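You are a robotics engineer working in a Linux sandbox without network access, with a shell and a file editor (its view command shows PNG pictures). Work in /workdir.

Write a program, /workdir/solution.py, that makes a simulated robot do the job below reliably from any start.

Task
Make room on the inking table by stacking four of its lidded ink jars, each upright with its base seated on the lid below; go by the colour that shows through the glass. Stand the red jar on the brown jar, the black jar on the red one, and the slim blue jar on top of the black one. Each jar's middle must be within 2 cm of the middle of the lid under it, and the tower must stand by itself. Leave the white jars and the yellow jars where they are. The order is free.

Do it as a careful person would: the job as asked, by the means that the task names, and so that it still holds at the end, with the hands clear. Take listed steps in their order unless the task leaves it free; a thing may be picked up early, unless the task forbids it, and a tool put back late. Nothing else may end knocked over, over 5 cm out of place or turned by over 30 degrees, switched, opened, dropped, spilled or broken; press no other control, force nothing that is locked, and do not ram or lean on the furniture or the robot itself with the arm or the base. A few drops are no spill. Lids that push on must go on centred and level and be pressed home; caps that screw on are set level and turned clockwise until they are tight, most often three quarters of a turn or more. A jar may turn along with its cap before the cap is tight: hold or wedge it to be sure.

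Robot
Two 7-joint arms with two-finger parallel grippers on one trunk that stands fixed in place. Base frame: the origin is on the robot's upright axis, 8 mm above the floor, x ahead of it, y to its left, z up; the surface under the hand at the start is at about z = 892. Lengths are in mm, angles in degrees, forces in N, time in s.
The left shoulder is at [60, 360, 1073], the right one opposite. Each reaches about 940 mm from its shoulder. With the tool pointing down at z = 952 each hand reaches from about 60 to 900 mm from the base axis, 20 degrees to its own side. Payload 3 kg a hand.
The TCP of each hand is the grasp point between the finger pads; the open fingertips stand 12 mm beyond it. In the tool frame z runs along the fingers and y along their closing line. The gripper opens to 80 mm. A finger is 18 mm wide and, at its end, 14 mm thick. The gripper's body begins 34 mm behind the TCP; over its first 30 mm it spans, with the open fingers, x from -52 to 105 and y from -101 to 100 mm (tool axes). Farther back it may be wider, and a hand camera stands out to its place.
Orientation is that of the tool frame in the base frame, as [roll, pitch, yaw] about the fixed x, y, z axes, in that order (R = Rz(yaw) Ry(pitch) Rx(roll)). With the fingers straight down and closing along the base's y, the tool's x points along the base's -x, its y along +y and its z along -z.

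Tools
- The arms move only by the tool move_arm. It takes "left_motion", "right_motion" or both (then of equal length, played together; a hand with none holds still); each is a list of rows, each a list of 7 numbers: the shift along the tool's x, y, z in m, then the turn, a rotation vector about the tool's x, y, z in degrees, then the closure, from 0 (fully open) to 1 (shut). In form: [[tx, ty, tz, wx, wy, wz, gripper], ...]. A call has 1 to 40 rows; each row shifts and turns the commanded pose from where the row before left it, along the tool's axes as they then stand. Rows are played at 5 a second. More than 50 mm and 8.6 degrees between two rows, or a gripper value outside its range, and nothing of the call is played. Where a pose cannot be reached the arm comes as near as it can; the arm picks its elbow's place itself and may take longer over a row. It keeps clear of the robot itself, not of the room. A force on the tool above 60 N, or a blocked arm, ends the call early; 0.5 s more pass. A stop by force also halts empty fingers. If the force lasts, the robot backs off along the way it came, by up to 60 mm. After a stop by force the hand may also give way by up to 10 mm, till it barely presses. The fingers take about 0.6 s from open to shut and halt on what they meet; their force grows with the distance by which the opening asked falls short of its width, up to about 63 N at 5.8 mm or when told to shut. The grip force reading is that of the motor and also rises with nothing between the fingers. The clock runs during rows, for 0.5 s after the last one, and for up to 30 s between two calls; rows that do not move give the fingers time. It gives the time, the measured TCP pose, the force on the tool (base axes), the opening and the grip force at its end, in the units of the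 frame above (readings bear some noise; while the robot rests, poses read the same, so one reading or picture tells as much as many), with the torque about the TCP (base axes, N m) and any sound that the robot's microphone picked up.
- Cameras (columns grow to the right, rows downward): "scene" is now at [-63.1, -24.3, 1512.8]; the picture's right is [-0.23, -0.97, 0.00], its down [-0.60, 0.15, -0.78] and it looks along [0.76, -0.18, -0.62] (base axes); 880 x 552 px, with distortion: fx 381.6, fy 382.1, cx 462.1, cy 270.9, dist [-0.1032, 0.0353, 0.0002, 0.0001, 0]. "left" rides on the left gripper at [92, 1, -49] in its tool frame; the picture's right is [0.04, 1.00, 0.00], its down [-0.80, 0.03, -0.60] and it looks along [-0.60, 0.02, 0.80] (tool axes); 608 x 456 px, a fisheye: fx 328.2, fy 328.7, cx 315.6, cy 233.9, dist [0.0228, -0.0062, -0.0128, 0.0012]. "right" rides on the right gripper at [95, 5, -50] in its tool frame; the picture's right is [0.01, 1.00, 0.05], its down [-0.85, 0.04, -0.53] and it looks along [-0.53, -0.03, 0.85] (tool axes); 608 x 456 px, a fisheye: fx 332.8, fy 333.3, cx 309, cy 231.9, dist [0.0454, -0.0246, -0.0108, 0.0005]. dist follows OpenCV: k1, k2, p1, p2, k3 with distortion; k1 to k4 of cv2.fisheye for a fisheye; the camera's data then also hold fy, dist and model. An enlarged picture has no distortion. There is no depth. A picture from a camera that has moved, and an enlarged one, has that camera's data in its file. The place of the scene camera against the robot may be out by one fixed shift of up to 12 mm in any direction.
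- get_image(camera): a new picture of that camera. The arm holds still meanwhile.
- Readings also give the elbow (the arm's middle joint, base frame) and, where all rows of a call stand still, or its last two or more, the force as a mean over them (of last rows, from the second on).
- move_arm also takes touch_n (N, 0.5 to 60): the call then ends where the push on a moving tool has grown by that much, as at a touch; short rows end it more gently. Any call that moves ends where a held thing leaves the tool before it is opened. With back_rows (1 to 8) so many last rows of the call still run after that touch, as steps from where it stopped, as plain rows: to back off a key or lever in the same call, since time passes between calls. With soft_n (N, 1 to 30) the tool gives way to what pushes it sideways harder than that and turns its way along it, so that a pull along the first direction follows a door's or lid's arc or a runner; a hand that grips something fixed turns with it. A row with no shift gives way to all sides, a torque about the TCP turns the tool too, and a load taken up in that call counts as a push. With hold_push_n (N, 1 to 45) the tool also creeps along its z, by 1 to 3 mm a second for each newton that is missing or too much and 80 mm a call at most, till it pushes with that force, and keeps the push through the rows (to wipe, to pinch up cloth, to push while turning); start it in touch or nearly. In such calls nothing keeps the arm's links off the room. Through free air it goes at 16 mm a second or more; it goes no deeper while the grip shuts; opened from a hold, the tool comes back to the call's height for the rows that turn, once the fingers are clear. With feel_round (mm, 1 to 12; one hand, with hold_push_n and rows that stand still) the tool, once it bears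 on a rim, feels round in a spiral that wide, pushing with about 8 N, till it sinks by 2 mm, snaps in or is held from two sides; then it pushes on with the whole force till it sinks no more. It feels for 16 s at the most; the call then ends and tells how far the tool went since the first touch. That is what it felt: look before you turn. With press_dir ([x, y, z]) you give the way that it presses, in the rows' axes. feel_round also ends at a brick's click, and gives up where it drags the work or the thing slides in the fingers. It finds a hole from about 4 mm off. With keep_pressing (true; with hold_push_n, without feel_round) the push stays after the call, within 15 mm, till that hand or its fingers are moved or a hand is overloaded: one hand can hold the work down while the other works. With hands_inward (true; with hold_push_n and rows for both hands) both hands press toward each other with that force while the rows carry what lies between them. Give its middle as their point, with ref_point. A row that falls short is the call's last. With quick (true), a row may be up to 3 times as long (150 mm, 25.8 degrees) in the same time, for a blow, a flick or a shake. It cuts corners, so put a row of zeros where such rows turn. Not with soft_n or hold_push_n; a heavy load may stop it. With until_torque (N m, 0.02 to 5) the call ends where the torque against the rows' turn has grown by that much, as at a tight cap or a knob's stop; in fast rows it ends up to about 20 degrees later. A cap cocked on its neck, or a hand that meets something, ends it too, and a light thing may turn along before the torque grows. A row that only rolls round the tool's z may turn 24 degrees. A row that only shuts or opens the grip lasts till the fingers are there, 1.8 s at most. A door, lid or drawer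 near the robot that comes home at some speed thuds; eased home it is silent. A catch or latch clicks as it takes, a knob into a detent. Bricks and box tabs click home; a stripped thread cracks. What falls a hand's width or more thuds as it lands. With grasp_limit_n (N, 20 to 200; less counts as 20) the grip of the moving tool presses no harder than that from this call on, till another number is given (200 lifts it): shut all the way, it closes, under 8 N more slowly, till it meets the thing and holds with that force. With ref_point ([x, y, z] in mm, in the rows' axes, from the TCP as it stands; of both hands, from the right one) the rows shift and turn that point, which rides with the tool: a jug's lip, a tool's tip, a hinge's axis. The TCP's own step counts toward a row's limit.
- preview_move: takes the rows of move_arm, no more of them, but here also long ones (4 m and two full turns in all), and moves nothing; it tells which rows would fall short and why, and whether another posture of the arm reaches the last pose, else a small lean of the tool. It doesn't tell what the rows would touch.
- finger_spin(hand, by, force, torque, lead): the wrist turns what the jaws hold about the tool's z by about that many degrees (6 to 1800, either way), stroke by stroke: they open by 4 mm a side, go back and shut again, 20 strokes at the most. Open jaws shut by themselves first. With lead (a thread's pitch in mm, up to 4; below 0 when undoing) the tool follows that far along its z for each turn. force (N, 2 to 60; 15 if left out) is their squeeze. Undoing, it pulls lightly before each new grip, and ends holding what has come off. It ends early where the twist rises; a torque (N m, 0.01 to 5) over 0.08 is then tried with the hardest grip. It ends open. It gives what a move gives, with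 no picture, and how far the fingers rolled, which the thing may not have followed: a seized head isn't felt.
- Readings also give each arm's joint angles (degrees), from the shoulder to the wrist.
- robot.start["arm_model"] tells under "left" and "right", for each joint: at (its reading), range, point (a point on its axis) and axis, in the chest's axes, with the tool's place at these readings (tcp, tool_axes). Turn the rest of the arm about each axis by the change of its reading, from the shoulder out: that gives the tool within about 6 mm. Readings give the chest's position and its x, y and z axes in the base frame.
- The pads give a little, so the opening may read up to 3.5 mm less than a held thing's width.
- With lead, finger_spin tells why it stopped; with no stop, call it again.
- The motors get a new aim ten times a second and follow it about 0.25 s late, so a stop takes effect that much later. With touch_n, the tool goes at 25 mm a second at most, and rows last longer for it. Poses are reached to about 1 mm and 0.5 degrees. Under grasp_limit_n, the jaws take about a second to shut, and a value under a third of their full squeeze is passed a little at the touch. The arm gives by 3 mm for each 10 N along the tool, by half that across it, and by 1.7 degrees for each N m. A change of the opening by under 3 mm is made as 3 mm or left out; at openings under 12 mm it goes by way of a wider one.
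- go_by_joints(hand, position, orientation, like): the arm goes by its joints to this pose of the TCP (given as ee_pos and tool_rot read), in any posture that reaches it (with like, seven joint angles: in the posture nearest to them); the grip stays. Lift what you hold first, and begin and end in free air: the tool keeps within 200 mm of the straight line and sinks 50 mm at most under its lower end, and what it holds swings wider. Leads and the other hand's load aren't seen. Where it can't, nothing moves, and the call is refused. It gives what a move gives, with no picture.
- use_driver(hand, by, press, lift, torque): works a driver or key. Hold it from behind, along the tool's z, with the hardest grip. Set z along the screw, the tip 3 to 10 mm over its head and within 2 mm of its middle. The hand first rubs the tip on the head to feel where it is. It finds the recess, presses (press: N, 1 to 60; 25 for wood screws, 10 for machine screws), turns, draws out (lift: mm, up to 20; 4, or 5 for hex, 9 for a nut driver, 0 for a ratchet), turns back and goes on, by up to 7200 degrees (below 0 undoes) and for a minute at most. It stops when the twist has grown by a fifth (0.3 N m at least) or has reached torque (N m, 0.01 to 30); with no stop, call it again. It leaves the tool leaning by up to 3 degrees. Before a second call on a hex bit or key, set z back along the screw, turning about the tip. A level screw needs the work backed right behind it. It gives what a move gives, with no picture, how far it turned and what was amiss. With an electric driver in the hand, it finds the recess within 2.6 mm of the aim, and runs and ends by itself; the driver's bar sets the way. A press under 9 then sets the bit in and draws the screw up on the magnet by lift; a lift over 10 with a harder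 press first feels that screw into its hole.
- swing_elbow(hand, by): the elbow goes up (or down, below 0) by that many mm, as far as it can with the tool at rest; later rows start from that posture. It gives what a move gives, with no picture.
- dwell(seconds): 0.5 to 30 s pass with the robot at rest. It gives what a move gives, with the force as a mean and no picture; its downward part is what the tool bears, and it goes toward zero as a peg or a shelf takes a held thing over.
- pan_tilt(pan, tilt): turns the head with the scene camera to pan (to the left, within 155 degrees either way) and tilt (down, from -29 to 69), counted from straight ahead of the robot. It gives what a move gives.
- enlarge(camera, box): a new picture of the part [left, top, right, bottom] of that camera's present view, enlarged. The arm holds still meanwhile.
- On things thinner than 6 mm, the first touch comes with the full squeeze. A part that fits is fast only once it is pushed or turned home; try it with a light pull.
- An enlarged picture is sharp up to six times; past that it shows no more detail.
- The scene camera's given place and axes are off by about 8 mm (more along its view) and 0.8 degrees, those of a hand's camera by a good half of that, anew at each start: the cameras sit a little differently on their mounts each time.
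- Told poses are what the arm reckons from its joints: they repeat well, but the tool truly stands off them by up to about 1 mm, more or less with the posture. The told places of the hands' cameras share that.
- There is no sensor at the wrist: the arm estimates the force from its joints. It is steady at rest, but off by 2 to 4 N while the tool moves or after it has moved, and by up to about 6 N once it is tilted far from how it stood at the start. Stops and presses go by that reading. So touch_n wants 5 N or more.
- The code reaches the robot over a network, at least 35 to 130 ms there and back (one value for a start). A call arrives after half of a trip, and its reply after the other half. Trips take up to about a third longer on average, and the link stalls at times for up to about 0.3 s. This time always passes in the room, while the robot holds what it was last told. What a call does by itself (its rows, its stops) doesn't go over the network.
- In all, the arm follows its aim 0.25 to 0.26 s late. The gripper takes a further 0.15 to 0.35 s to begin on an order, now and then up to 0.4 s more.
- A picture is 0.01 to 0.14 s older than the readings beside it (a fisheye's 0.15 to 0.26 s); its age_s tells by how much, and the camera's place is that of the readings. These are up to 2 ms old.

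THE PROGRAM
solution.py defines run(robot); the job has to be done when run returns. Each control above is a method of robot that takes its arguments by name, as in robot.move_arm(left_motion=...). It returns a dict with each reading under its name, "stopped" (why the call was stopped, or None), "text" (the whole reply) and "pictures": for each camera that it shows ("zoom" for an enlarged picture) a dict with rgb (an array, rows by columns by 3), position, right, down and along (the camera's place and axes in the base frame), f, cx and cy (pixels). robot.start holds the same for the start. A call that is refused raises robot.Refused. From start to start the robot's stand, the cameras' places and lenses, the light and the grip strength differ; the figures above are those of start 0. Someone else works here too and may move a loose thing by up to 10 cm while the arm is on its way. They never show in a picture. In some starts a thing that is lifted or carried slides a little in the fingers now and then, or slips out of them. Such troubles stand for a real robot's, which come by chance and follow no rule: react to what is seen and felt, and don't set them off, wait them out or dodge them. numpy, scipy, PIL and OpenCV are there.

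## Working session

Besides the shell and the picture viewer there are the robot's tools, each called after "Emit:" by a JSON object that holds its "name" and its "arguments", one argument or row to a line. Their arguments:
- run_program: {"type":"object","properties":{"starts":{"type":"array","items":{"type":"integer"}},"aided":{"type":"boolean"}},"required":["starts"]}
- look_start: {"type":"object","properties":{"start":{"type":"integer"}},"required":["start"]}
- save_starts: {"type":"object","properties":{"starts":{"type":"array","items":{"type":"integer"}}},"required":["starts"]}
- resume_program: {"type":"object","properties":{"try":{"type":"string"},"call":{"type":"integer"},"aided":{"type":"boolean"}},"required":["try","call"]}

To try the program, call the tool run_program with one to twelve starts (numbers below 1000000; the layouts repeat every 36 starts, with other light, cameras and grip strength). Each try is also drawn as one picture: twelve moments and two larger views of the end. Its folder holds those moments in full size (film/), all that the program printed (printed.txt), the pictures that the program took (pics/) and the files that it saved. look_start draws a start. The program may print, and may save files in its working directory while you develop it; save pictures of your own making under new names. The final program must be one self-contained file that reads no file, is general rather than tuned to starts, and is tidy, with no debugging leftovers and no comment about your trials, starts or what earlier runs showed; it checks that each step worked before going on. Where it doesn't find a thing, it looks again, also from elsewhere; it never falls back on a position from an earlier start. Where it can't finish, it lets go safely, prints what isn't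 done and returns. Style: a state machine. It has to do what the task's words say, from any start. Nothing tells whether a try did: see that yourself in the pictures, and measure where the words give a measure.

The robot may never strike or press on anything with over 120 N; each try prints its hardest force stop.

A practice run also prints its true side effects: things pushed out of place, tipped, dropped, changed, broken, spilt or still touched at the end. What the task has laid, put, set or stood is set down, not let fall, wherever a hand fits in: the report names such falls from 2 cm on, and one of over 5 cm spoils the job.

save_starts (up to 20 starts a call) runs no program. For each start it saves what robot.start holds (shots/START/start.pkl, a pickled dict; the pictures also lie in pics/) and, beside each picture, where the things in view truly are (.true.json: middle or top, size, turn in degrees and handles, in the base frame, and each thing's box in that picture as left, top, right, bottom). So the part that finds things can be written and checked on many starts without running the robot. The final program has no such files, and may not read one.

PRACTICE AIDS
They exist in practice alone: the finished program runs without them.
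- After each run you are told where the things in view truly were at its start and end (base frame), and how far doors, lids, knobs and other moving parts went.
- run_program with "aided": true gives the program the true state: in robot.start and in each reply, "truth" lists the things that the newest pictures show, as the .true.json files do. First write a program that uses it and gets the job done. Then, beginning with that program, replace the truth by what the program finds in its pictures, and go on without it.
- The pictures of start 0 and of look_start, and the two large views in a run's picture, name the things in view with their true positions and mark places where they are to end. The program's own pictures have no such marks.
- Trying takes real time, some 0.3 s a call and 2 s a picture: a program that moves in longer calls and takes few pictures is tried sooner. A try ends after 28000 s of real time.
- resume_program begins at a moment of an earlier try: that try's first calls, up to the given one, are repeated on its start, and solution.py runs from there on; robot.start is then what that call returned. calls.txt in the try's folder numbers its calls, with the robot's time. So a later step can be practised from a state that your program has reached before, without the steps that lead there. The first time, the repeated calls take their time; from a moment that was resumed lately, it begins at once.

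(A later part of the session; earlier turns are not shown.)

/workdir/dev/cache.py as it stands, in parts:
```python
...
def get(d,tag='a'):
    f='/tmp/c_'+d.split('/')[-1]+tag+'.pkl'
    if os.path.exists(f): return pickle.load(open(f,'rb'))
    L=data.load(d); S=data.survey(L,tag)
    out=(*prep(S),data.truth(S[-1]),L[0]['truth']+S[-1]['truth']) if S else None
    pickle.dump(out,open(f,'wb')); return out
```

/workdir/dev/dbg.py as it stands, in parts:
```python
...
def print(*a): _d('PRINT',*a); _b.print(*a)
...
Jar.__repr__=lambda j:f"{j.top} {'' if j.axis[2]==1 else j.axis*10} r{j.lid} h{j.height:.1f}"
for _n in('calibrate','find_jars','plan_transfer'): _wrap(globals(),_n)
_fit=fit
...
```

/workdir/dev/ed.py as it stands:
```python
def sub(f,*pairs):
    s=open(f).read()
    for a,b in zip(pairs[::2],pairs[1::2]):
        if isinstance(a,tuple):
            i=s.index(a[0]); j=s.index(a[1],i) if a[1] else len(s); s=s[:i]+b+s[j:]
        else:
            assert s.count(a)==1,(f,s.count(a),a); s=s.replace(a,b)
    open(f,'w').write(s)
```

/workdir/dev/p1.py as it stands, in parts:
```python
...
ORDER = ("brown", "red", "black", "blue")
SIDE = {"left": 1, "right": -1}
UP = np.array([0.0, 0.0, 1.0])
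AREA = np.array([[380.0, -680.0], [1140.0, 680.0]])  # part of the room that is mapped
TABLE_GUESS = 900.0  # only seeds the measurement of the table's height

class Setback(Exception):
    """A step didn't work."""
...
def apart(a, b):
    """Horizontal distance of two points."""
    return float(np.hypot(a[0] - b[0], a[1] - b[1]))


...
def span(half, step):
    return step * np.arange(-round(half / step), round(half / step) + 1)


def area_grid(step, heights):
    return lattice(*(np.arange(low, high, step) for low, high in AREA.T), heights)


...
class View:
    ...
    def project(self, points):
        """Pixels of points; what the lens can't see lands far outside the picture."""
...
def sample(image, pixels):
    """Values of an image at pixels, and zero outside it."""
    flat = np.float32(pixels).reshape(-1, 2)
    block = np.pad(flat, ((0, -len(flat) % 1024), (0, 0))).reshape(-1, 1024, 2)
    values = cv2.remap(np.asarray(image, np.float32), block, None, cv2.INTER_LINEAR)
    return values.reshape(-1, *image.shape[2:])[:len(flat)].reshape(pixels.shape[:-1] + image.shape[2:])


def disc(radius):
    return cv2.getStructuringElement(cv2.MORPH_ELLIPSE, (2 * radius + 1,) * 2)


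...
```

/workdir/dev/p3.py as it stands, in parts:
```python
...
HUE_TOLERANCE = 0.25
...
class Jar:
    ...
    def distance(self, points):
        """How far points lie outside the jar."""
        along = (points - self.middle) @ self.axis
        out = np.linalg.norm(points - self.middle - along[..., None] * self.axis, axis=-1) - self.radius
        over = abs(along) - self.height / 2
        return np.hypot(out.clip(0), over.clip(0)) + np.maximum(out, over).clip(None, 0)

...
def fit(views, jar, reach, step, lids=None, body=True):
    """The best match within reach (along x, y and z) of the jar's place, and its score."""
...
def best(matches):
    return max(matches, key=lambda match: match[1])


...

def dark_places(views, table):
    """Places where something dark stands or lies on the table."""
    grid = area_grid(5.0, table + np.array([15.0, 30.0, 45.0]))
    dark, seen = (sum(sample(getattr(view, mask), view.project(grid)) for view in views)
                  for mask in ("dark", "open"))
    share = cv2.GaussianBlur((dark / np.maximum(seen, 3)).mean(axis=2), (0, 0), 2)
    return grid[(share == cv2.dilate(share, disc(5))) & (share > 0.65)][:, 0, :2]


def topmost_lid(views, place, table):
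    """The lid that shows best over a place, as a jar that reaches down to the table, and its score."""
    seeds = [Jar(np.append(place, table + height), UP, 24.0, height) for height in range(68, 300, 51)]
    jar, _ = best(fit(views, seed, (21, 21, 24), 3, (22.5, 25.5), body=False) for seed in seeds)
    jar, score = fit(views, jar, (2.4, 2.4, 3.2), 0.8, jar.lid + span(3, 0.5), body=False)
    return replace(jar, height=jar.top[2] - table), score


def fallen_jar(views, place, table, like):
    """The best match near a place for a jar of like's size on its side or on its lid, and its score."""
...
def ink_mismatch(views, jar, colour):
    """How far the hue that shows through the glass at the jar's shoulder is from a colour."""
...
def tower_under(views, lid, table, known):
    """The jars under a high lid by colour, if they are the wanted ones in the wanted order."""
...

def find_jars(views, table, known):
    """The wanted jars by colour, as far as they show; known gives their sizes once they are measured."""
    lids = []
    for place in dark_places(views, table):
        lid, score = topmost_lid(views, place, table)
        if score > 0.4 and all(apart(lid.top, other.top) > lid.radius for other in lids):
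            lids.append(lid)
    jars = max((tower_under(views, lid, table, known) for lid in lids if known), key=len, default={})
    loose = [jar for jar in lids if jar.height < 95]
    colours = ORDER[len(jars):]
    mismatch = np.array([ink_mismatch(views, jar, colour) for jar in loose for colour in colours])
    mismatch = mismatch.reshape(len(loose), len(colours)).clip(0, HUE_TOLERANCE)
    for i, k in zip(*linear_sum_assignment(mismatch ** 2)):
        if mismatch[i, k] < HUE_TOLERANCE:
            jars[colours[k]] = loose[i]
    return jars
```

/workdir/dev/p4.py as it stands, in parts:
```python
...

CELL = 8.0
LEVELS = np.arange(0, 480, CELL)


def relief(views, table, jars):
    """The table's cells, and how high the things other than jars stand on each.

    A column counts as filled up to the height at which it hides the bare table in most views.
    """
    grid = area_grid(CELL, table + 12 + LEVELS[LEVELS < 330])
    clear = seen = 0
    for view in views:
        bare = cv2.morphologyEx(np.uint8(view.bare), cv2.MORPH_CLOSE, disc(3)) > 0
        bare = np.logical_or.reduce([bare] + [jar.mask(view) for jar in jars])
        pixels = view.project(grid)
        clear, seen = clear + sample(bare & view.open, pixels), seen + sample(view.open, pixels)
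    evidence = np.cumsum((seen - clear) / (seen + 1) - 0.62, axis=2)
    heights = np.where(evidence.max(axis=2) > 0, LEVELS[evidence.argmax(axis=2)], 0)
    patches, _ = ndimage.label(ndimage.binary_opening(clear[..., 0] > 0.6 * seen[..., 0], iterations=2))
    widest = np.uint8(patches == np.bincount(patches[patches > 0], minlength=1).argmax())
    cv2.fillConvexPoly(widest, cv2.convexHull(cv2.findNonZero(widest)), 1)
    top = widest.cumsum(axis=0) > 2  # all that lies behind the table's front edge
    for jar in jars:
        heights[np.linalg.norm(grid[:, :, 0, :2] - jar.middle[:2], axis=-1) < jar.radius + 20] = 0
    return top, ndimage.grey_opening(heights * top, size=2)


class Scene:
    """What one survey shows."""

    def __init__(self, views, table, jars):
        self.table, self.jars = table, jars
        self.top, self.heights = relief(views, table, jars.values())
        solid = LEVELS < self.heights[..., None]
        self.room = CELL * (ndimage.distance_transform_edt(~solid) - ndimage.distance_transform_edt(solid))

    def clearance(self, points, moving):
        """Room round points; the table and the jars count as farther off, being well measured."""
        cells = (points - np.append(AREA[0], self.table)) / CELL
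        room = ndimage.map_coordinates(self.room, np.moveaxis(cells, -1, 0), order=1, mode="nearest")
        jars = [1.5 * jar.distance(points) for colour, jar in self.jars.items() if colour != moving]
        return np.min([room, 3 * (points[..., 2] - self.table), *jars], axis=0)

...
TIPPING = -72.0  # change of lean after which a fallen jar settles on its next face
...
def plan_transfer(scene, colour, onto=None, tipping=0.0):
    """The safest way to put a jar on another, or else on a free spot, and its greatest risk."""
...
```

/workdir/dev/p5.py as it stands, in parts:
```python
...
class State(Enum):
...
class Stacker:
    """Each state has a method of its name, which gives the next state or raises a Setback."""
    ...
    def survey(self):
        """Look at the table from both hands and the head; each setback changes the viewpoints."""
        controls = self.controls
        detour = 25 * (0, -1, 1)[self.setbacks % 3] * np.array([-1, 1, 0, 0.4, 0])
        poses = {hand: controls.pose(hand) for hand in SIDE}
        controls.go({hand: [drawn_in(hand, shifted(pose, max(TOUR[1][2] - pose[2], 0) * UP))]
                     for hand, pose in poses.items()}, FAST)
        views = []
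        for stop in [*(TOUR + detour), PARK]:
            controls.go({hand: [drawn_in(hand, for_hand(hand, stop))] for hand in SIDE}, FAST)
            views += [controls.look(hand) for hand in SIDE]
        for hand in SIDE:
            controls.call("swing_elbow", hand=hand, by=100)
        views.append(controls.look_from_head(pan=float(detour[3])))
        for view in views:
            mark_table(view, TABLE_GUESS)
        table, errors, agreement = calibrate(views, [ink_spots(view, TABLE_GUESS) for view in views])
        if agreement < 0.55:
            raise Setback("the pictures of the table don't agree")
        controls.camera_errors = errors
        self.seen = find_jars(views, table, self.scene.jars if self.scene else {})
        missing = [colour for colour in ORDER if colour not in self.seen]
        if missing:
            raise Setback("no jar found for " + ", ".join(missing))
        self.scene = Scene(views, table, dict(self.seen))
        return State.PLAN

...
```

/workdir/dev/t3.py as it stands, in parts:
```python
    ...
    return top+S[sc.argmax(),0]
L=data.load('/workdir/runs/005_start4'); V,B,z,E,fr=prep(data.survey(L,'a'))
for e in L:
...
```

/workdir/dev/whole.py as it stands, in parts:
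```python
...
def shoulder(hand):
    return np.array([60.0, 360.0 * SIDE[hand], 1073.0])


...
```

View /workdir/dev/m0.png

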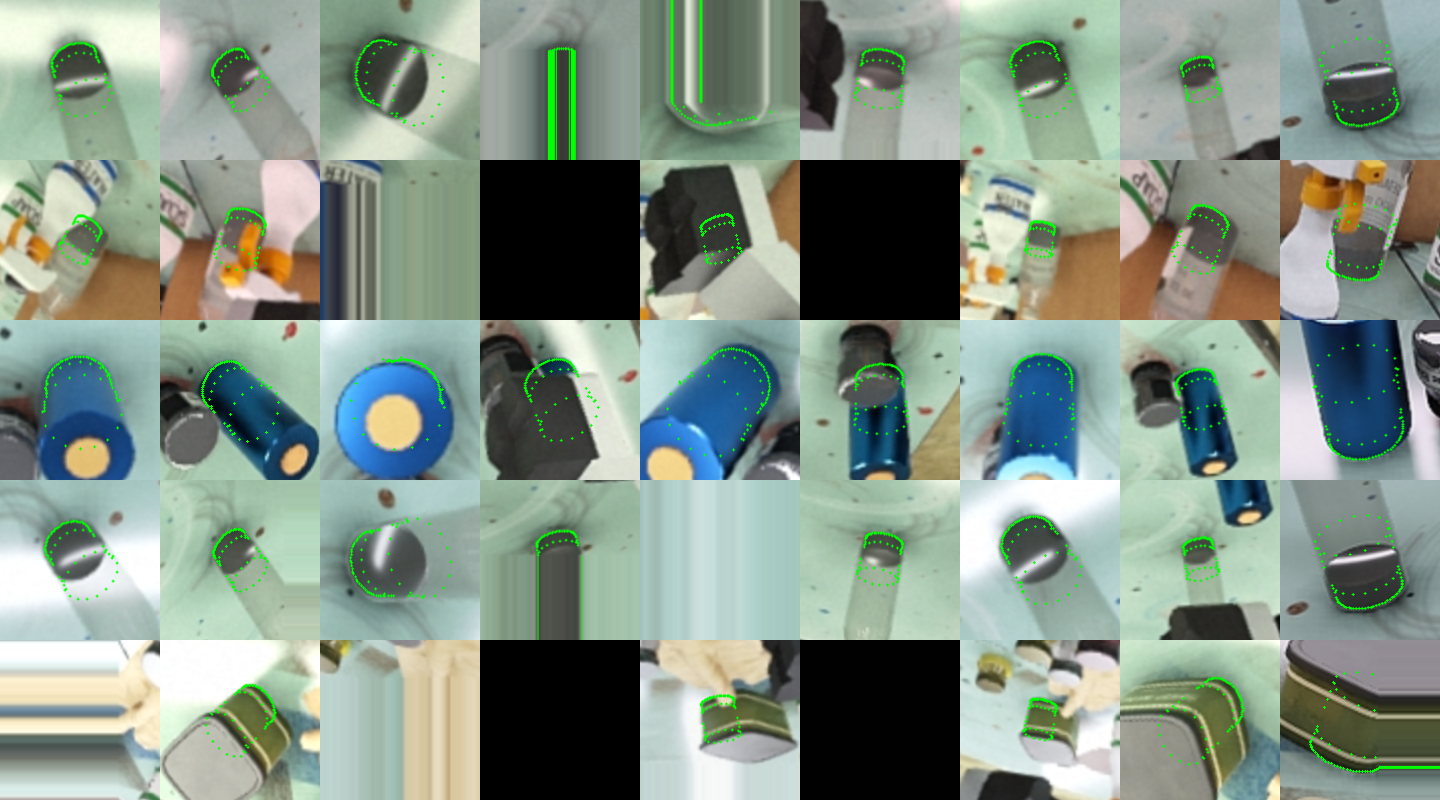

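```bash
cd /workdir/dev; python - <<'EOF'
from ed import sub
sub('p1.py','''TABLE_GUESS = 900.0''','''CELL = 8.0  # of the maps
TABLE_GUESS = 900.0''')
sub('p3.py',('def dark_places','def topmost_lid'),'''def dark_places(darkness):
    """Places, about a jar's width apart, that cover the dark parts of a map."""
    cells = area_grid(CELL, [0])[darkness > 0.65, 0, :2]
    cells = cells[np.argsort(-darkness[darkness > 0.65])]
    places = []
    while len(cells):
        places.append(cells[0])
        cells = cells[np.linalg.norm(cells - cells[0], axis=1) > 48]
    return places


''',
('def find_jars',None),'''def assign(colours, matches):
    """Share out jars among colours; matches has a (jar, mismatch) for each place and colour."""
    mismatch = np.reshape([match[1] for row in matches for match in row], (len(matches), len(colours)))
    pairs = zip(*linear_sum_assignment(mismatch.clip(0, HUE_TOLERANCE) ** 2))
    return {colours[k]: matches[i][k][0] for i, k in pairs if mismatch[i, k] < HUE_TOLERANCE}


def distinct(matches, least, taken=()):
    """The jars that score at least so much and don't overlap a better or a taken one."""
    jars = []
    for jar, score in sorted(matches, key=lambda match: -match[1]):
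        if score >= least and all(apart(jar.middle, other.middle) > 40 for other in (*jars, *taken)):
            jars.append(jar)
    return jars


def standing_jars(views, table, places, known):
    """The upright jars by colour, as far as they show; known gives their sizes once they are measured."""
    lids = distinct([topmost_lid(views, place, table) for place in places], 0.4)
    tower = max((tower_under(views, lid, table, known) for lid in lids if known), key=len, default={})
    loose = [jar for jar in lids if jar.height < 95 and right_way_up(views, jar)]
    colours = ORDER[len(tower):]
    return tower | assign(colours, [[(jar, ink_mismatch(views, jar, c)) for c in colours] for jar in loose])


def right_way_up(views, jar):
    flipped = replace(jar, top=jar.base, axis=-UP)
    return best(fit(views, way, (2, 2, 0), 1, jar.lid + span(2, 1)) for way in (jar, flipped))[0].upright


def fallen_jars(views, table, places, missing, found):
    """Those of the missing jars that show lying, or upside down, at places."""
    matches = [best(fallen_jar(views, place, table, like) for like in missing.values()) for place in places]
    rows = []
    for jar in distinct(matches, 0.25, found.values()):
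        sized = {colour: fallen_jar(views, jar.middle, table, like)[0] for colour, like in missing.items()}
        rows.append([(jar, ink_mismatch(views, jar, colour)) for colour, jar in sized.items()])
    return assign(list(missing), rows)
''')
sub('p4.py',('CELL = 8.0','    def clearance'),'''LEVELS = np.arange(0, 480, CELL)


def votes(views, masks, points):
    """In how many views each point falls on that view's mask, and in how many it shows at all."""
    counts = sum(sample(np.dstack([mask & view.open, view.open]), view.project(points))
                 for view, mask in zip(views, masks))
    return counts[..., 0], counts[..., 1]


def table_cells(views, table):
    """The cells that lie behind the table's front edge."""
    bare, seen = votes(views, [view.bare for view in views], area_grid(CELL, [table])[:, :, 0])
    patches, _ = ndimage.label(ndimage.binary_opening(bare > 0.6 * seen, iterations=2))
    widest = np.uint8(patches == np.bincount(patches[patches > 0], minlength=1).argmax())
    cv2.fillConvexPoly(widest, cv2.convexHull(cv2.findNonZero(widest)), 1)
    return widest.cumsum(axis=0) > 2


def darkness_map(views, table):
    """For each cell within reach, the share of views that show something dark on it."""
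    grid = area_grid(CELL, table + np.array([15.0, 30.0, 45.0]))
    dark, seen = votes(views, [view.dark for view in views], grid)
    nearest = np.min([np.linalg.norm(grid[:, :, 0] - shoulder(hand), axis=-1) for hand in SIDE], axis=0)
    return cv2.GaussianBlur((dark / np.maximum(seen, 3)).mean(axis=2), (0, 0), 1.2) * (nearest < 980)


def relief(views, table, jars):
    """How high things other than jars stand on each cell: as high as they hide the table in most views."""
    masks = [np.logical_or.reduce([cv2.morphologyEx(np.uint8(view.bare), cv2.MORPH_CLOSE, disc(3)) > 0,
                                   *(jar.mask(view) for jar in jars)]) for view in views]
    clear, seen = votes(views, masks, area_grid(CELL, table + 12 + LEVELS[LEVELS < 330]))
    evidence = np.cumsum((seen - clear) / (seen + 1) - 0.62, axis=2)
    return np.where(evidence.max(axis=2) > 0, LEVELS[evidence.argmax(axis=2)], 0)


class Scene:
    """What one survey shows: the table, the jars, and the room between the other things."""

    def __init__(self, views, table, earlier):
        self.table = table
        self.top = table_cells(views, table)
        darkness = darkness_map(views, table) * self.top
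        known = earlier.jars if earlier else {}
        self.jars = standing_jars(views, table, dark_places(darkness), known)
        missing = {colour: jar for colour, jar in known.items() if colour not in self.jars}
        if missing:
            places = dark_places(darkness * ~earlier.dark_things)
            self.jars |= fallen_jars(views, table, places, missing, self.jars)
        cells = area_grid(CELL, [table + 30])[:, :, 0]
        off_jars = np.min([np.full(self.top.shape, np.inf), *(jar.distance(cells) for jar in self.jars.values())], 0)
        self.dark_things = (darkness > 0.5) & (off_jars > 30)
        self.heights = ndimage.grey_opening(relief(views, table, self.jars.values()) * (self.top & (off_jars > 20)), 2)
        solid = LEVELS < self.heights[..., None]
        self.room = CELL * (ndimage.distance_transform_edt(~solid) - ndimage.distance_transform_edt(solid))

''')
sub('p5.py',('        self.seen = find_jars','        return State.PLAN'),'''        scene = Scene(views, table, self.scene)
        self.seen = dict(scene.jars)
        if len(self.seen) < len(ORDER):
            raise Setback("no jar found for " + ", ".join(colour for colour in ORDER if colour not in self.seen))
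        self.scene = scene
''')
sub('dbg.py',"'find_jars'","'standing_jars','fallen_jars'")
EOF
cat > x2.py <<'EOF'


_todo=['blue','black']
_plan=Stacker.plan
def _p(self):
    if _todo and all(j.upright for j in self.seen.values()):
        self.transfer,risk=plan_transfer(self.scene,_todo.pop(0),None,TIPPING); self.seen={}
        return State.APPROACH
    return _plan(self)
Stacker.plan=_p
EOF
cat > t13.py <<'EOF'
from cache import *
np.set_printoptions(precision=0)
V,z,E,fr,T,TT=get('/workdir/runs/005_start4'); t0=time.time(); sc=Scene(V,z,None); print(time.time()-t0,list(sc.jars),len(dark_places(darkness_map(V,z)*sc.top)))
for n in ('blue','red'):
    print(plan_transfer(sc,n,None,TIPPING)); j=sc.jars[n]
    for a in range(0,360,45):
        ax=np.array([np.cos(np.radians(a)),np.sin(np.radians(a)),0]); sc.jars[n]=replace(j,axis=ax,top=j.base+j.radius*UP+ax*j.height/2)
        t,r=plan_transfer(sc,n,None,TIPPING); print(n,a,t.hand,t.pick,t.place,round(r,2))
    sc.jars[n]=j
EOF
time python t13.py
```

```text
8.230388879776001 ['red', 'blue', 'black', 'brown'] 10
(Transfer(colour='blue', onto=None, seat=array([732.,   8., 904.]), hand='left', pick=array([725.,  52., 949.,   0.,  10.]), place=array([743.,  49., 942.,  75., -62.])), np.float64(1000.0000502911377))
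blue 0 right [720.  52. 930. 180.  15.] [742.  11. 943. 195. -57.] 1000.07
blue 45 left [ 721.   48.  930. -135.   20.] [729.  -2. 943.  75. -52.] 1000.01
blue 90 left [725.  47. 930. -90.  25.] [727.  -1. 943.  60. -47.] 1000.0
blue 135 left [729.  48. 930. -45.  20.] [729.  -2. 943.  75. -52.] 1000.0
blue 180 left [730.  52. 930.  -0.  20.] [729.  -2. 943.  75. -52.] 1000.0
blue 225 left [729.  56. 930.  45.  15.] [729.  -2. 943.  75. -57.] 8.03
blue 270 right [725.  58. 930.  90.  25.] [741.   3. 943. 150. -47.] 1000.0
blue 315 right [721.  56. 930. 135.  20.] [741.   3. 943. 150. -52.] 1000.28
(Transfer(colour='red', onto=None, seat=array([532., -48., 904.]), hand='left', pick=array([ 610.,  -32.,  934., -105.,   10.]), place=array([ 507.,  -62.,  941., -150.,  -62.])), np.float64(0.13563299466763762))
red 0 right [597. -32. 934. 180.  20.] [537. -48. 930. 180. -52.] 0.17
red 45 left [ 601.  -41.  934. -135.   15.] [ 537.  -47.  930. -165.  -57.] 2.56
red 90 left [610. -45. 934. -90.  15.] [ 537.  -47.  930. -165.  -57.] 0.61
red 135 left [619. -41. 934. -45.  20.] [532. -43. 930. -90. -52.] 0.33
red 180 right [623. -32. 934.  -0.  20.] [529. -53. 930.  60. -52.] 0.18
red 225 right [619. -23. 934.  45.  20.] [529. -53. 930.  60. -52.] 0.18
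red 270 right [610. -19. 934.  90.  15.] [533. -53. 930. 105. -57.] 0.56
red 315 right [601. -23. 934. 135.  20.] [537. -48. 930. 180. -52.] 0.14
real	0m25.725s
user	0m25.090s
sys	0m0.921s
```

```bash
cd /workdir/dev; ls; cat build.sh; cat p1.py p2.py
```

```text
R.pkl
build.sh
cache.py
collect.py
common.py
data.py
dbg.py
ed.py
ev.py
head.py
m0.png
m1.png
m2.png
mont.py
p1.py
p2.py
p3.py
p4.py
p5.py
t1.py
t10.py
t11.py
t12.py
t13.py
t2.py
t3.py
t4.py
t5.py
t6.py
t7.py
t8.py
t9.py
whole.py
x1.py
x2.py
cd /workdir/dev; cat p[0-9].py "$@" > ../solution.py; python -m py_compile ../solution.py; rm -rf ../__pycache__; wc -l ../solution.py
"""Stack four ink jars: red on brown, black on red, blue on black.

Lengths are in mm and angles in degrees, in the robot's base frame. A pose of a hand is
(x, y, z, yaw, lean). At yaw 0 and lean 0 the fingers point down and the camera is on the
robot's side of them; lean tips the hand about the fingers' closing line, camera down.
"""
from dataclasses import dataclass, replace
from enum import Enum, auto

import cv2
import numpy as np
from scipy import ndimage
from scipy.optimize import linear_sum_assignment
from scipy.spatial import cKDTree
from scipy.spatial.transform import Rotation

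ORDER = ("brown", "red", "black", "blue")
SIDE = {"left": 1, "right": -1}
UP = np.array([0.0, 0.0, 1.0])
AREA = np.array([[380.0, -680.0], [1140.0, 680.0]])  # part of the room that is mapped
CELL = 8.0  # of the maps
TABLE_GUESS = 900.0  # only seeds the measurement of the table's height


class Setback(Exception):
    """A step didn't work."""


def unit(v):
    return v / np.maximum(np.linalg.norm(v, axis=-1, keepdims=True), 1e-9)


def square_to(v, axis):
    """The part of v that is square to a unit axis."""
    return v - (v * axis).sum(axis=-1, keepdims=True) * axis


def across(v, axis):
    return unit(square_to(v, axis))


def apart(a, b):
    """Horizontal distance of two points."""
    return float(np.hypot(a[0] - b[0], a[1] - b[1]))


def lattice(*axes):
    return np.stack(np.meshgrid(*axes, indexing="ij"), axis=-1).astype(np.float32)


def span(half, step):
    return step * np.arange(-round(half / step), round(half / step) + 1)


def area_grid(step, heights):
    return lattice(*(np.arange(low, high, step) for low, high in AREA.T), heights)


# ---------------------------------------------------------------- pictures

def edge_field(tone):
    """Each pixel's edge as a vector at twice its normal's angle, of length 0 to 1."""
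    gx, gy = (cv2.Sobel(tone, cv2.CV_32F, *order, scale=1 / 8) for order in ((1, 0), (0, 1)))
    xx, yy, xy = ((a * b).mean(axis=2) for a, b in ((gx, gx), (gy, gy), (gx, gy)))
    strength = np.sqrt(xx + yy)
    gain = strength / (strength + 0.04) / (xx + yy + 0.015 ** 2)
    return np.dstack([(xx - yy) * gain, 2 * xy * gain])


class View:
    """A picture with the model of the camera that took it."""

    def __init__(self, camera, picture):
        self.camera = camera
        self.told_position = np.array(picture["position"], float)
        self.told_axes = np.array([picture[k] for k in ("right", "down", "along")], float).T
        self.position, self.axes = self.told_position, self.told_axes
        self.focal = np.array([picture["f"], picture.get("fy", picture["f"])], np.float32)
        self.centre = np.array([picture["cx"], picture["cy"]], np.float32)
        self.fisheye = picture.get("model") == "fisheye"
        self.dist = [float(k) for k in picture.get("dist", [])]
        rgb = cv2.GaussianBlur(np.asarray(picture["rgb"], np.float32), (0, 0), 0.8)
        self.tone = np.log(rgb + 10)
        self.edges = edge_field(self.tone)
        self.size = rgb.shape[:2]
        self.open = np.ones(self.size, bool)  # pixels that the robot doesn't hide
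        self.bare = self.dark = None  # set by mark_table

    def correct(self, error):
        """Apply a mounting error: a shift and a turn in the camera's own axes."""
        self.position = self.told_position + self.told_axes @ error[:3]
        self.axes = self.told_axes @ Rotation.from_rotvec(error[3:], degrees=True).as_matrix()

    def bend(self, angle):
        k1, k2, k3, k4 = self.dist
        a2 = angle * angle
        return angle * (1 + a2 * (k1 + a2 * (k2 + a2 * (k3 + a2 * k4))))

    def project(self, points):
        """Pixels of points; what the lens can't see lands far outside the picture."""
        local = (points.reshape(-1, 3) - self.position).astype(np.float32) @ np.float32(self.axes)
        off = np.hypot(local[:, 0], local[:, 1]) + 1e-6
        angle = np.arctan2(off, local[:, 2])
        radius = self.bend(angle) if self.fisheye else np.tan(angle)
        pixels = local[:, :2] * (radius / off)[:, None] * self.focal + self.centre
        pixels[angle > 1.0] = -1000
        return pixels.reshape(*points.shape[:-1], 2)

    def rays(self, pixels):
        """Directions of pixels, in the camera's axes."""
        flat = (pixels - self.centre) / self.focal
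        radius = np.linalg.norm(flat, axis=-1, keepdims=True)
        steps = np.linspace(0, 1.2, 200)
        angle = np.interp(radius, self.bend(steps), steps) if self.fisheye else np.arctan(radius)
        return np.concatenate([unit(flat) * np.sin(angle), np.cos(angle)], axis=-1)

    def all_rays(self):
        return self.rays(lattice(*map(np.arange, self.size))[..., ::-1])

    def ground(self, rays, z):
        """The x and y at which rays meet the level z."""
        rays = rays @ self.axes.T
        reach = (z - self.position[2]) / np.minimum(rays[..., 2:], -1e-3)
        return self.position[:2] + rays[..., :2] * reach


def sample(image, pixels):
    """Values of an image at pixels, and zero outside it."""
    flat = np.float32(pixels).reshape(-1, 2)
    block = np.pad(flat, ((0, -len(flat) % 1024), (0, 0))).reshape(-1, 1024, 2)
    values = cv2.remap(np.asarray(image, np.float32), block, None, cv2.INTER_LINEAR)
    return values.reshape(-1, *image.shape[2:])[:len(flat)].reshape(pixels.shape[:-1] + image.shape[2:])


def disc(radius):
    return cv2.getStructuringElement(cv2.MORPH_ELLIPSE, (2 * radius + 1,) * 2)


def hue(tone):
    """Red and blue against green, as logarithms."""
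    return tone[..., ::2] - tone[..., 1:2]


def in_area(xy):
    return ((xy > AREA[0]) & (xy < AREA[1])).all(axis=-1)


def mark_table(view, table):
    """Mark the pixels that show the table's own colour, and those that are much darker."""
    mapped = in_area(view.ground(view.all_rays(), table)) & view.open
    colours = view.tone[mapped][::50]
    weight = np.array([3, 3, 1])
    keys = np.column_stack([hue(colours), colours[:, 1]]) * weight
    commonest = cKDTree(keys).query_ball_point(keys, 0.15, return_length=True).argmax()
    paint = colours[commonest]
    small = (view.size[1] // 8, view.size[0] // 8)
    for tint, darker, lighter in ((0.08, 0.3, 0.25), (0.06, 0.18, 0.18), (0.05, 0.14, 0.14)):
        off = view.tone - paint
        bare = (np.linalg.norm(hue(off), axis=-1) < tint) & view.open
        bare &= (off[..., 1] > -darker) & (off[..., 1] < lighter)
        sums = np.dstack([view.tone, np.ones(view.size, np.float32)]) * bare[..., None]
        sums = cv2.resize(sums, small, interpolation=cv2.INTER_AREA)
        sums = cv2.GaussianBlur(sums, (0, 0), 5) + 0.01 * sums.mean(axis=(0, 1))
        paint = cv2.resize(sums[..., :3] / sums[..., 3:], view.size[::-1])
    view.bare = bare
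    view.dark = (view.tone[..., 1] < paint[..., 1] - 0.45) & view.open


def ink_spots(view, table):
    """Rays to the small, round ink spots on the table."""
    step = 1.5
    pixels = view.project(area_grid(step, [table])[:, :, 0])
    green = sample(view.tone[..., 1], pixels)
    depth = cv2.GaussianBlur(green, (0, 0), 5) - cv2.GaussianBlur(green, (0, 0), 2.2)
    alone = cv2.blur(sample(view.bare, pixels), (25, 25)) > 0.6
    i, j = np.nonzero((depth == cv2.dilate(depth, disc(5))) & (depth > 0.04) & alone)
    di, dj = np.gradient(depth)
    curve = np.stack([d[i, j] for d in (*np.gradient(di), *np.gradient(dj))], -1).reshape(-1, 2, 2)
    steep, flat = np.linalg.eigvalsh(curve).T
    keep = flat < 0.5 * steep
    slope = np.stack([di[i, j], dj[i, j]], -1)[keep, :, None]
    cells = np.column_stack([i, j])[keep] - np.linalg.solve(curve[keep], slope)[..., 0]
    points = np.column_stack([AREA[0] + step * cells, np.full(len(cells), table)])
    return view.rays(view.project(points))


def calibrate(views, spots):
    """Correct the views till their ink spots agree.

    Gives the table's height, each camera's mounting error and the share of spots that agree.
    """
    cameras = sorted({view.camera for view in views})
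    spread = np.concatenate([[30.0], np.full(3 * len(views), 0.1)] + [
        [10] * 3 + [0.8] * 3 if camera == "scene" else [4, 4, 6] + [0.5] * 3 for camera in cameras])
    owner = np.concatenate([np.full(len(rays), k) for k, rays in enumerate(spots)])

    def unpack(x):
        rise, wobbles, errors = np.split(x * spread, [1, 1 + 3 * len(views)])
        return TABLE_GUESS + rise[0], wobbles.reshape(-1, 3), dict(zip(cameras, errors.reshape(-1, 6)))

    def places(x):
        table, wobbles, errors = unpack(x)
        for view, wobble in zip(views, wobbles):
            view.correct(errors[view.camera] + np.append(np.zeros(3), wobble))
        return np.vstack([view.ground(rays, table) for view, rays in zip(views, spots)])

    x = np.zeros(len(spread))
    eyes = np.array([[*view.position, view.focal[0]] for view in views])[owner]
    drop = eyes[:, 2] - TABLE_GUESS
    pixel = (((places(x) - eyes[:, :2]) ** 2).sum(axis=1) + drop ** 2) / drop / eyes[:, 3]
    for gate in (40, 28, 18, 12, 8, 5, 4, 4):
        xy = places(x)
        slopes = np.stack([places(x + nudge) - xy for nudge in 0.01 * np.eye(len(x))], axis=-1) / 0.01
        pairs = cKDTree(xy).query_pairs(gate, output_type="ndarray")
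        a, b = pairs[owner[pairs[:, 0]] != owner[pairs[:, 1]]].T
        noise = np.hypot(pixel[a], pixel[b])[:, None] * gate / 16
        gaps, rates = (xy[a] - xy[b]) / noise, (slopes[a] - slopes[b]) / noise[..., None]
        step = np.zeros(len(x))
        for _ in range(6):
            trust = 1 / (1 + ((gaps + rates @ step) ** 2).sum(axis=1, keepdims=True) / 4)
            rows = (rates * trust[..., None]).reshape(-1, len(x))
            step = -np.linalg.solve(rows.T @ rows + np.eye(len(x)), rows.T @ (gaps * trust).ravel() + x)
        x += step
    places(x)
    table, _, errors = unpack(x)
    return float(table), errors, len(np.union1d(a, b)) / max(len(owner), 1)


# ---------------------------------------------------------------- the robot's shape

OPENING = 80.0
PALM = 34.3  # how far the palm lies behind the TCP
UPPER_ARM, FOREARM, WRIST_REACH = 327.0, 393.0, 697.0
HAND_BOXES = [
    ((-10, 40, -34), (10, 60, 12)),  # finger
    ((-10, -60, -34), (10, -40, 12)),  # finger
    ((-22, -101, -105), (22, 101, -34)),  # palm
    ((-52, -45, -95), (-22, 45, -42)),  # box on the palm's back
    ((22, -12, -105), (80, 12, -58)),  # camera bracket
    ((75, -22, -80), (122, 22, -34)),  # camera
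]
HAND_PARTS = [lattice(*(np.linspace(a, b, 2 + (b - a) // 20) for a, b in zip(*box))).reshape(-1, 3)
              for box in HAND_BOXES]
TOUR = [(480, 190, 1340, -5, 5), (590, 190, 1270, -55, -12), (720, 250, 1255, -100, 0)]
PARK = (400, 400, 1320, -42, 18)


def for_hand(hand, left_pose):
    return np.array(left_pose, float) * [1, SIDE[hand], 1, SIDE[hand], 1]


def shifted(pose, shift):
    return pose + np.append(shift, [0, 0])


def shoulder(hand):
    return np.array([60.0, 360.0 * SIDE[hand], 1073.0])


def tool_axes(poses):
    """The tool's axes at poses, as columns."""
    turns = Rotation.from_euler("ZY", poses.reshape(-1, 5)[:, 3:] * [1, -1], degrees=True)
    return (turns.as_matrix() * [-1, 1, -1]).reshape(*poses.shape[:-1], 3, 3)


def easy_yaw(hand, heading):
    """The yaw in the middle of the last joint's range, for an arm that points along heading."""
    return np.degrees(np.arctan2(heading[..., 1], heading[..., 0])) - 45 * SIDE[hand]


def arm_joints(hand, poses):
    """The places of the last joint, the wrist and the elbow, with the elbow up."""
    along = tool_axes(poses)[..., 2]
    knuckle = poses[..., :3] - 207 * along
    elbow = shoulder(hand) + 200 * UP
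    for _ in range(3):
        wrist = knuckle - 88 * across(knuckle - elbow, along)
        line = wrist - shoulder(hand)
        length = np.linalg.norm(line, axis=-1, keepdims=True)
        out = np.clip((length ** 2 + UPPER_ARM ** 2 - FOREARM ** 2) / (2 * length), 0, UPPER_ARM)
        elbow = shoulder(hand) + out * unit(line) + np.sqrt(UPPER_ARM ** 2 - out ** 2) * across(UP, unit(line))
    return knuckle, wrist, elbow


def in_reach(hand, poses):
    knuckle, wrist, _ = arm_joints(hand, poses)
    stretch = np.linalg.norm(wrist - shoulder(hand), axis=-1)
    return (stretch < WRIST_REACH) & (abs(poses[..., 3] - easy_yaw(hand, knuckle - wrist)) < 142)


def arm_parts(hand, poses, load=None):
    """The parts of the hand, its load and the arm at poses, each as points and a radius round them."""
    axes = tool_axes(poses)
    for part in HAND_PARTS + ([] if load is None else [load.hull()]):
        yield poses[:, None, :3] + part @ axes.transpose(0, 2, 1), 0
    knuckle, wrist, elbow = arm_joints(hand, poses)
    inward = -80 * SIDE[hand] * unit(np.cross(knuckle - wrist, axes[..., 2]))
    links = [(poses[:, :3] - 135 * axes[..., 2], knuckle, 58), (knuckle, wrist, 52), (wrist, elbow, 62),
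             (wrist + inward, (wrist + inward + elbow) / 2, 55)]
    for first, last, radius in links:
        yield np.linspace(first, last, 10, axis=1), radius


def between(corners, step, turn=7.5):
    """Poses along straight lines through corners, without the first; each corner comes twice."""
    poses = []
    for a, b in zip(corners, corners[1:]):
        count = int(np.ceil(max(np.linalg.norm((b - a)[:3]) / step, np.linalg.norm((b - a)[3:]) / turn)))
        poses += [*np.linspace(a, b, count + 1)[1:], b]
    return np.array(poses)


def hide_hand(view, tcp, axes, opening):
    """Mask the pixels of a hand camera that show its own fingers or palm."""
    eye = (view.position - tcp) @ axes
    rays = view.all_rays()[2::4, 2::4] @ view.axes.T @ axes + 1e-9
    boxes = np.array(HAND_BOXES[:3], float)
    boxes[:2, :, 1] += np.array([[-1], [1]]) * (OPENING - opening) / 2
    hidden = np.zeros(rays.shape[:2], bool)
    for low, high in boxes:
        cuts = np.stack([(low - 3 - eye) / rays, (high + 3 - eye) / rays])
        hidden |= cuts.max(axis=0).min(axis=-1) > np.maximum(cuts.min(axis=0).max(axis=-1), 0)
    view.open = cv2.resize(np.uint8(hidden), view.size[::-1], interpolation=cv2.INTER_NEAREST) == 0
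```

```bash
cd /workdir/dev; cat p3.py
```

```text
# ---------------------------------------------------------------- jars

LID_DEPTH = 15.0  # from the lid's top to its lower edge
WALL_DEPTH = 31.0  # from the lid's top to where the glass wall runs straight
GLASS = 3.5
INK_HUES = {"brown": (0.14, -0.07), "red": (0.40, 0.06), "black": (0.03, 0.01), "blue": (-0.12, 0.40)}
HUE_TOLERANCE = 0.25


@dataclass
class Jar:
    top: np.ndarray  # middle of the lid's top
    axis: np.ndarray  # from the base to the lid
    lid: float  # radius of the lid
    height: float

    @property
    def radius(self):
        return 1.18 * self.lid

    @property
    def base(self):
        return self.top - self.height * self.axis

    @property
    def middle(self):
        return self.top - self.height / 2 * self.axis

    @property
    def foot(self):
        """The point under the base that is level with the jar's lowest one."""
        return np.append(self.base[:2], self.hull()[:, 2].min())

    @property
    def upright(self):
        return self.axis[2] > 0.5

    @property
    def lying(self):
        return abs(self.axis[2]) <= 0.5

    def moved(self, shift):
        return replace(self, top=self.top + shift)

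    def in_tool(self, pose):
        """The jar in the frame of a tool at pose."""
        axes = tool_axes(pose)
        return replace(self, top=(self.top - pose[:3]) @ axes, axis=self.axis @ axes)

    def in_room(self, pose):
        """The reverse of in_tool."""
        axes = tool_axes(pose)
        return replace(self, top=pose[:3] + axes @ self.top, axis=axes @ self.axis)

    def distance(self, points):
        """How far points lie outside the jar."""
        along = (points - self.middle) @ self.axis
        out = np.linalg.norm(points - self.middle - along[..., None] * self.axis, axis=-1) - self.radius
        over = abs(along) - self.height / 2
        return np.hypot(out.clip(0), over.clip(0)) + np.maximum(out, over).clip(None, 0)

    def surface(self, eye, depths, radii, angles):
        """Points at depths under the lid, and at angles round the axis from the side facing eye."""
        side = unit(np.cross(self.axis, eye - self.top))
        front = np.cross(side, self.axis)
        depths, radii, angles = (a.reshape(-1, 1) for a in np.broadcast_arrays(depths, radii, angles))
        return self.top - depths * self.axis + radii * (np.cos(angles) * front + np.sin(angles) * side)

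    def hull(self, grow=0):
        """Points all round the jar, grow mm outside it."""
        depths = np.array([[-grow], [WALL_DEPTH - 6], [self.height]])
        radii = np.array([[self.lid], [self.radius], [self.radius]]) + grow
        return self.surface(self.top + 1, depths, radii, np.linspace(0, 2 * np.pi, 24))

    def limb(self, eye, radius):
        """The angle round the axis at which a wall of this radius turns away from eye."""
        away = np.linalg.norm(np.cross(self.axis, eye - self.top))
        return np.arccos(radius / max(away, radius))

    def outline(self, eye, body=True):
        """Short strokes along the edges that show from eye, as their two ends."""
        ink = self.radius - GLASS
        above = (eye - self.top) @ self.axis
        lid_limb, ink_limb = self.limb(eye, self.lid), self.limb(eye, ink)
        arcs = [(0.5, self.lid, np.pi * 0.97 if above > 0 else lid_limb, 36),
                (LID_DEPTH, self.lid, lid_limb, 10)]
        flanks = [(3, LID_DEPTH - 3, self.lid, lid_limb, 3)]
        if body:
            arcs.append((self.height - 5, ink + 1.5, ink_limb if above > -self.height else np.pi * 0.94, 16))
            flanks.append((WALL_DEPTH + 3, self.height - 8, ink, ink_limb, 4))
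        ends = []
        for nudge in (0, 1):
            parts = [self.surface(eye, depth, radius, np.linspace(-half, half, n) + nudge / radius)
                     for depth, radius, half, n in arcs]
            parts += [self.surface(eye, np.linspace(first, last, n) + nudge, radius, [[-limb], [limb]])
                      for first, last, radius, limb, n in flanks]
            ends.append(np.vstack(parts))
        return ends

    def mask(self, view):
        """The pixels that the jar covers, with a narrow border."""
        pixels = view.project(self.hull(3))
        pixels = np.int32(pixels[pixels[:, 0] > -1000])
        covered = np.zeros(view.size, np.uint8)
        if len(pixels):
            cv2.fillConvexPoly(covered, cv2.convexHull(pixels), 1)
        return covered > 0


def edge_scores(views, jar, shifts, body):
    """How well the pictures' edges match the jar's outline at each shift, from -1 to 1."""
    total, count = np.zeros(len(shifts)), 0
    for view in views:
        points, ahead = jar.outline(view.position, body)
        pixels = view.project(points)
        shows = sample(view.open, pixels) > 0.5
        if shows.any():
            dx, dy = unit(view.project(ahead) - pixels)[shows].T
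            edges = sample(view.edges, view.project(points[shows] + shifts[:, None]))
            total += edges[..., 0] @ (dy * dy - dx * dx) - edges[..., 1] @ (2 * dx * dy)
            count += shows.sum()
    return total / max(count, 20 * len(views))


def fit(views, jar, reach, step, lids=None, body=True):
    """The best match within reach (along x, y and z) of the jar's place, and its score."""
    shifts = lattice(*(span(half, step) for half in reach)).reshape(-1, 3)
    matches = []
    for lid in [jar.lid] if lids is None else lids:
        sized = replace(jar, lid=float(lid))
        scores = edge_scores(views, sized, shifts, body)
        matches.append((sized.moved(shifts[scores.argmax()]), float(scores.max())))
    return best(matches)


def best(matches):
    return max(matches, key=lambda match: match[1])


def face(view, jar, shifts=((0, 0, 0),)):
    """The edges of the lid, the ink and the label on the jar's near side, at each shift."""
    depths = np.arange(6, jar.height)[:, None]
    radii = np.interp(depths, [LID_DEPTH + 4, WALL_DEPTH], [jar.lid, jar.radius])
    points = jar.surface(view.position, depths, radii, span(0.8, 0.05)) + np.array(shifts)[:, None]
    return unit(sample(view.edges, view.project(points)).reshape(len(shifts), -1))


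def shift_of(earlier_face, view, jar, shifts):
    """The shift of the jar at which it shows its earlier face; none if that isn't plain."""
    likeness = face(view, jar, shifts) @ earlier_face[0] - 0.004 * np.linalg.norm(shifts, axis=1)
    return shifts[likeness.argmax()] * (likeness.max() > 0.25)


def dark_places(darkness):
    """Places, about a jar's width apart, that cover the dark parts of a map."""
    cells = area_grid(CELL, [0])[darkness > 0.65, 0, :2]
    cells = cells[np.argsort(-darkness[darkness > 0.65])]
    places = []
    while len(cells):
        places.append(cells[0])
        cells = cells[np.linalg.norm(cells - cells[0], axis=1) > 48]
    return places


def topmost_lid(views, place, table):
    """The lid that shows best over a place, as a jar that reaches down to the table, and its score."""
    seeds = [Jar(np.append(place, table + height), UP, 24.0, height) for height in range(68, 300, 51)]
    jar, _ = best(fit(views, seed, (21, 21, 24), 3, (22.5, 25.5), body=False) for seed in seeds)
    jar, score = fit(views, jar, (2.4, 2.4, 3.2), 0.8, jar.lid + span(3, 0.5), body=False)
    return replace(jar, height=jar.top[2] - table), score


def fallen_jar(views, place, table, like):
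    """The best match near a place for a jar of like's size on its side or on its lid, and its score."""
    def posed(middle, axis):
        jar = replace(like, top=np.append(middle[:2], 0) + like.height / 2 * axis, axis=axis)
        return jar.moved((table - jar.foot[2]) * UP)

    def swung(axis, angles):
        return Rotation.from_rotvec(np.outer(angles, UP), degrees=True).apply(axis)

    axes = [-UP, *swung([1, 0, 0], range(0, 360, 15))]
    jar, _ = best(fit(views, posed(place, axis), (27, 27, 0), 3) for axis in axes)
    return best(fit(views, posed(jar.middle, axis), (4, 4, 1), 1) for axis in swung(jar.axis, span(12, 3)))


def ink_mismatch(views, jar, colour):
    """How far the hue that shows through the glass at the jar's shoulder is from a colour."""
    hues, dark = [np.zeros((1, 2))], [np.zeros(1, bool)]
    for view in views:
        depths = WALL_DEPTH - np.array([[8], [6], [4]])
        pixels = view.project(jar.surface(view.position, depths, jar.radius - 4, span(0.9, 0.18)))
        pixels = pixels[sample(view.open, pixels) > 0.5]
        if len(pixels) and unit(view.position - jar.top) @ jar.axis < 0.94:
            hues.append(hue(sample(view.tone, pixels)))
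            dark.append(sample(view.dark, pixels) > 0.5)
    hues, dark = np.vstack(hues), np.concatenate(dark)
    if dark.mean() < 0.6:
        return 1.0
    return float(np.linalg.norm(np.median(hues[dark], axis=0) - INK_HUES[colour]))


def tower_under(views, lid, table, known):
    """The jars under a high lid by colour, if they are the wanted ones in the wanted order."""
    heights = np.cumsum([known[colour].height for colour in ORDER])
    count = abs(heights - lid.height).argmin() + 1
    if count < 2 or abs(heights[count - 1] - lid.height) > 10:
        return {}
    levels = table + heights * lid.height / heights[count - 1]
    tower, jar = {}, lid
    for colour, level in reversed(list(zip(ORDER[:count], levels))):
        seed = replace(known[colour], top=np.append(jar.top[:2], level), axis=UP)
        jar, score = fit(views, seed, (25, 25, 0), 1)
        if score < 0.22 or ink_mismatch(views, jar, colour) > HUE_TOLERANCE:
            return {}
        tower[colour] = jar
    return tower


def assign(colours, matches):
    """Share out jars among colours; matches has a (jar, mismatch) for each place and colour."""
    mismatch = np.reshape([match[1] for row in matches for match in row], (len(matches), len(colours)))
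    pairs = zip(*linear_sum_assignment(mismatch.clip(0, HUE_TOLERANCE) ** 2))
    return {colours[k]: matches[i][k][0] for i, k in pairs if mismatch[i, k] < HUE_TOLERANCE}


def distinct(matches, least, taken=()):
    """The jars that score at least so much and don't overlap a better or a taken one."""
    jars = []
    for jar, score in sorted(matches, key=lambda match: -match[1]):
        if score >= least and all(apart(jar.middle, other.middle) > 40 for other in (*jars, *taken)):
            jars.append(jar)
    return jars


def standing_jars(views, table, places, known):
    """The upright jars by colour, as far as they show; known gives their sizes once they are measured."""
    lids = distinct([topmost_lid(views, place, table) for place in places], 0.4)
    tower = max((tower_under(views, lid, table, known) for lid in lids if known), key=len, default={})
    loose = [jar for jar in lids if jar.height < 95 and right_way_up(views, jar)]
    colours = ORDER[len(tower):]
    return tower | assign(colours, [[(jar, ink_mismatch(views, jar, c)) for c in colours] for jar in loose])


def right_way_up(views, jar):
    flipped = replace(jar, top=jar.base, axis=-UP)
    return best(fit(views, way, (2, 2, 0), 1, jar.lid + span(2, 1)) for way in (jar, flipped))[0].upright


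def fallen_jars(views, table, places, missing, found):
    """Those of the missing jars that show lying, or upside down, at places."""
    matches = [best(fallen_jar(views, place, table, like) for like in missing.values()) for place in places]
    rows = []
    for jar in distinct(matches, 0.25, found.values()):
        sized = {colour: fallen_jar(views, jar.middle, table, like)[0] for colour, like in missing.items()}
        rows.append([(jar, ink_mismatch(views, jar, colour)) for colour, jar in sized.items()])
    return assign(list(missing), rows)
```

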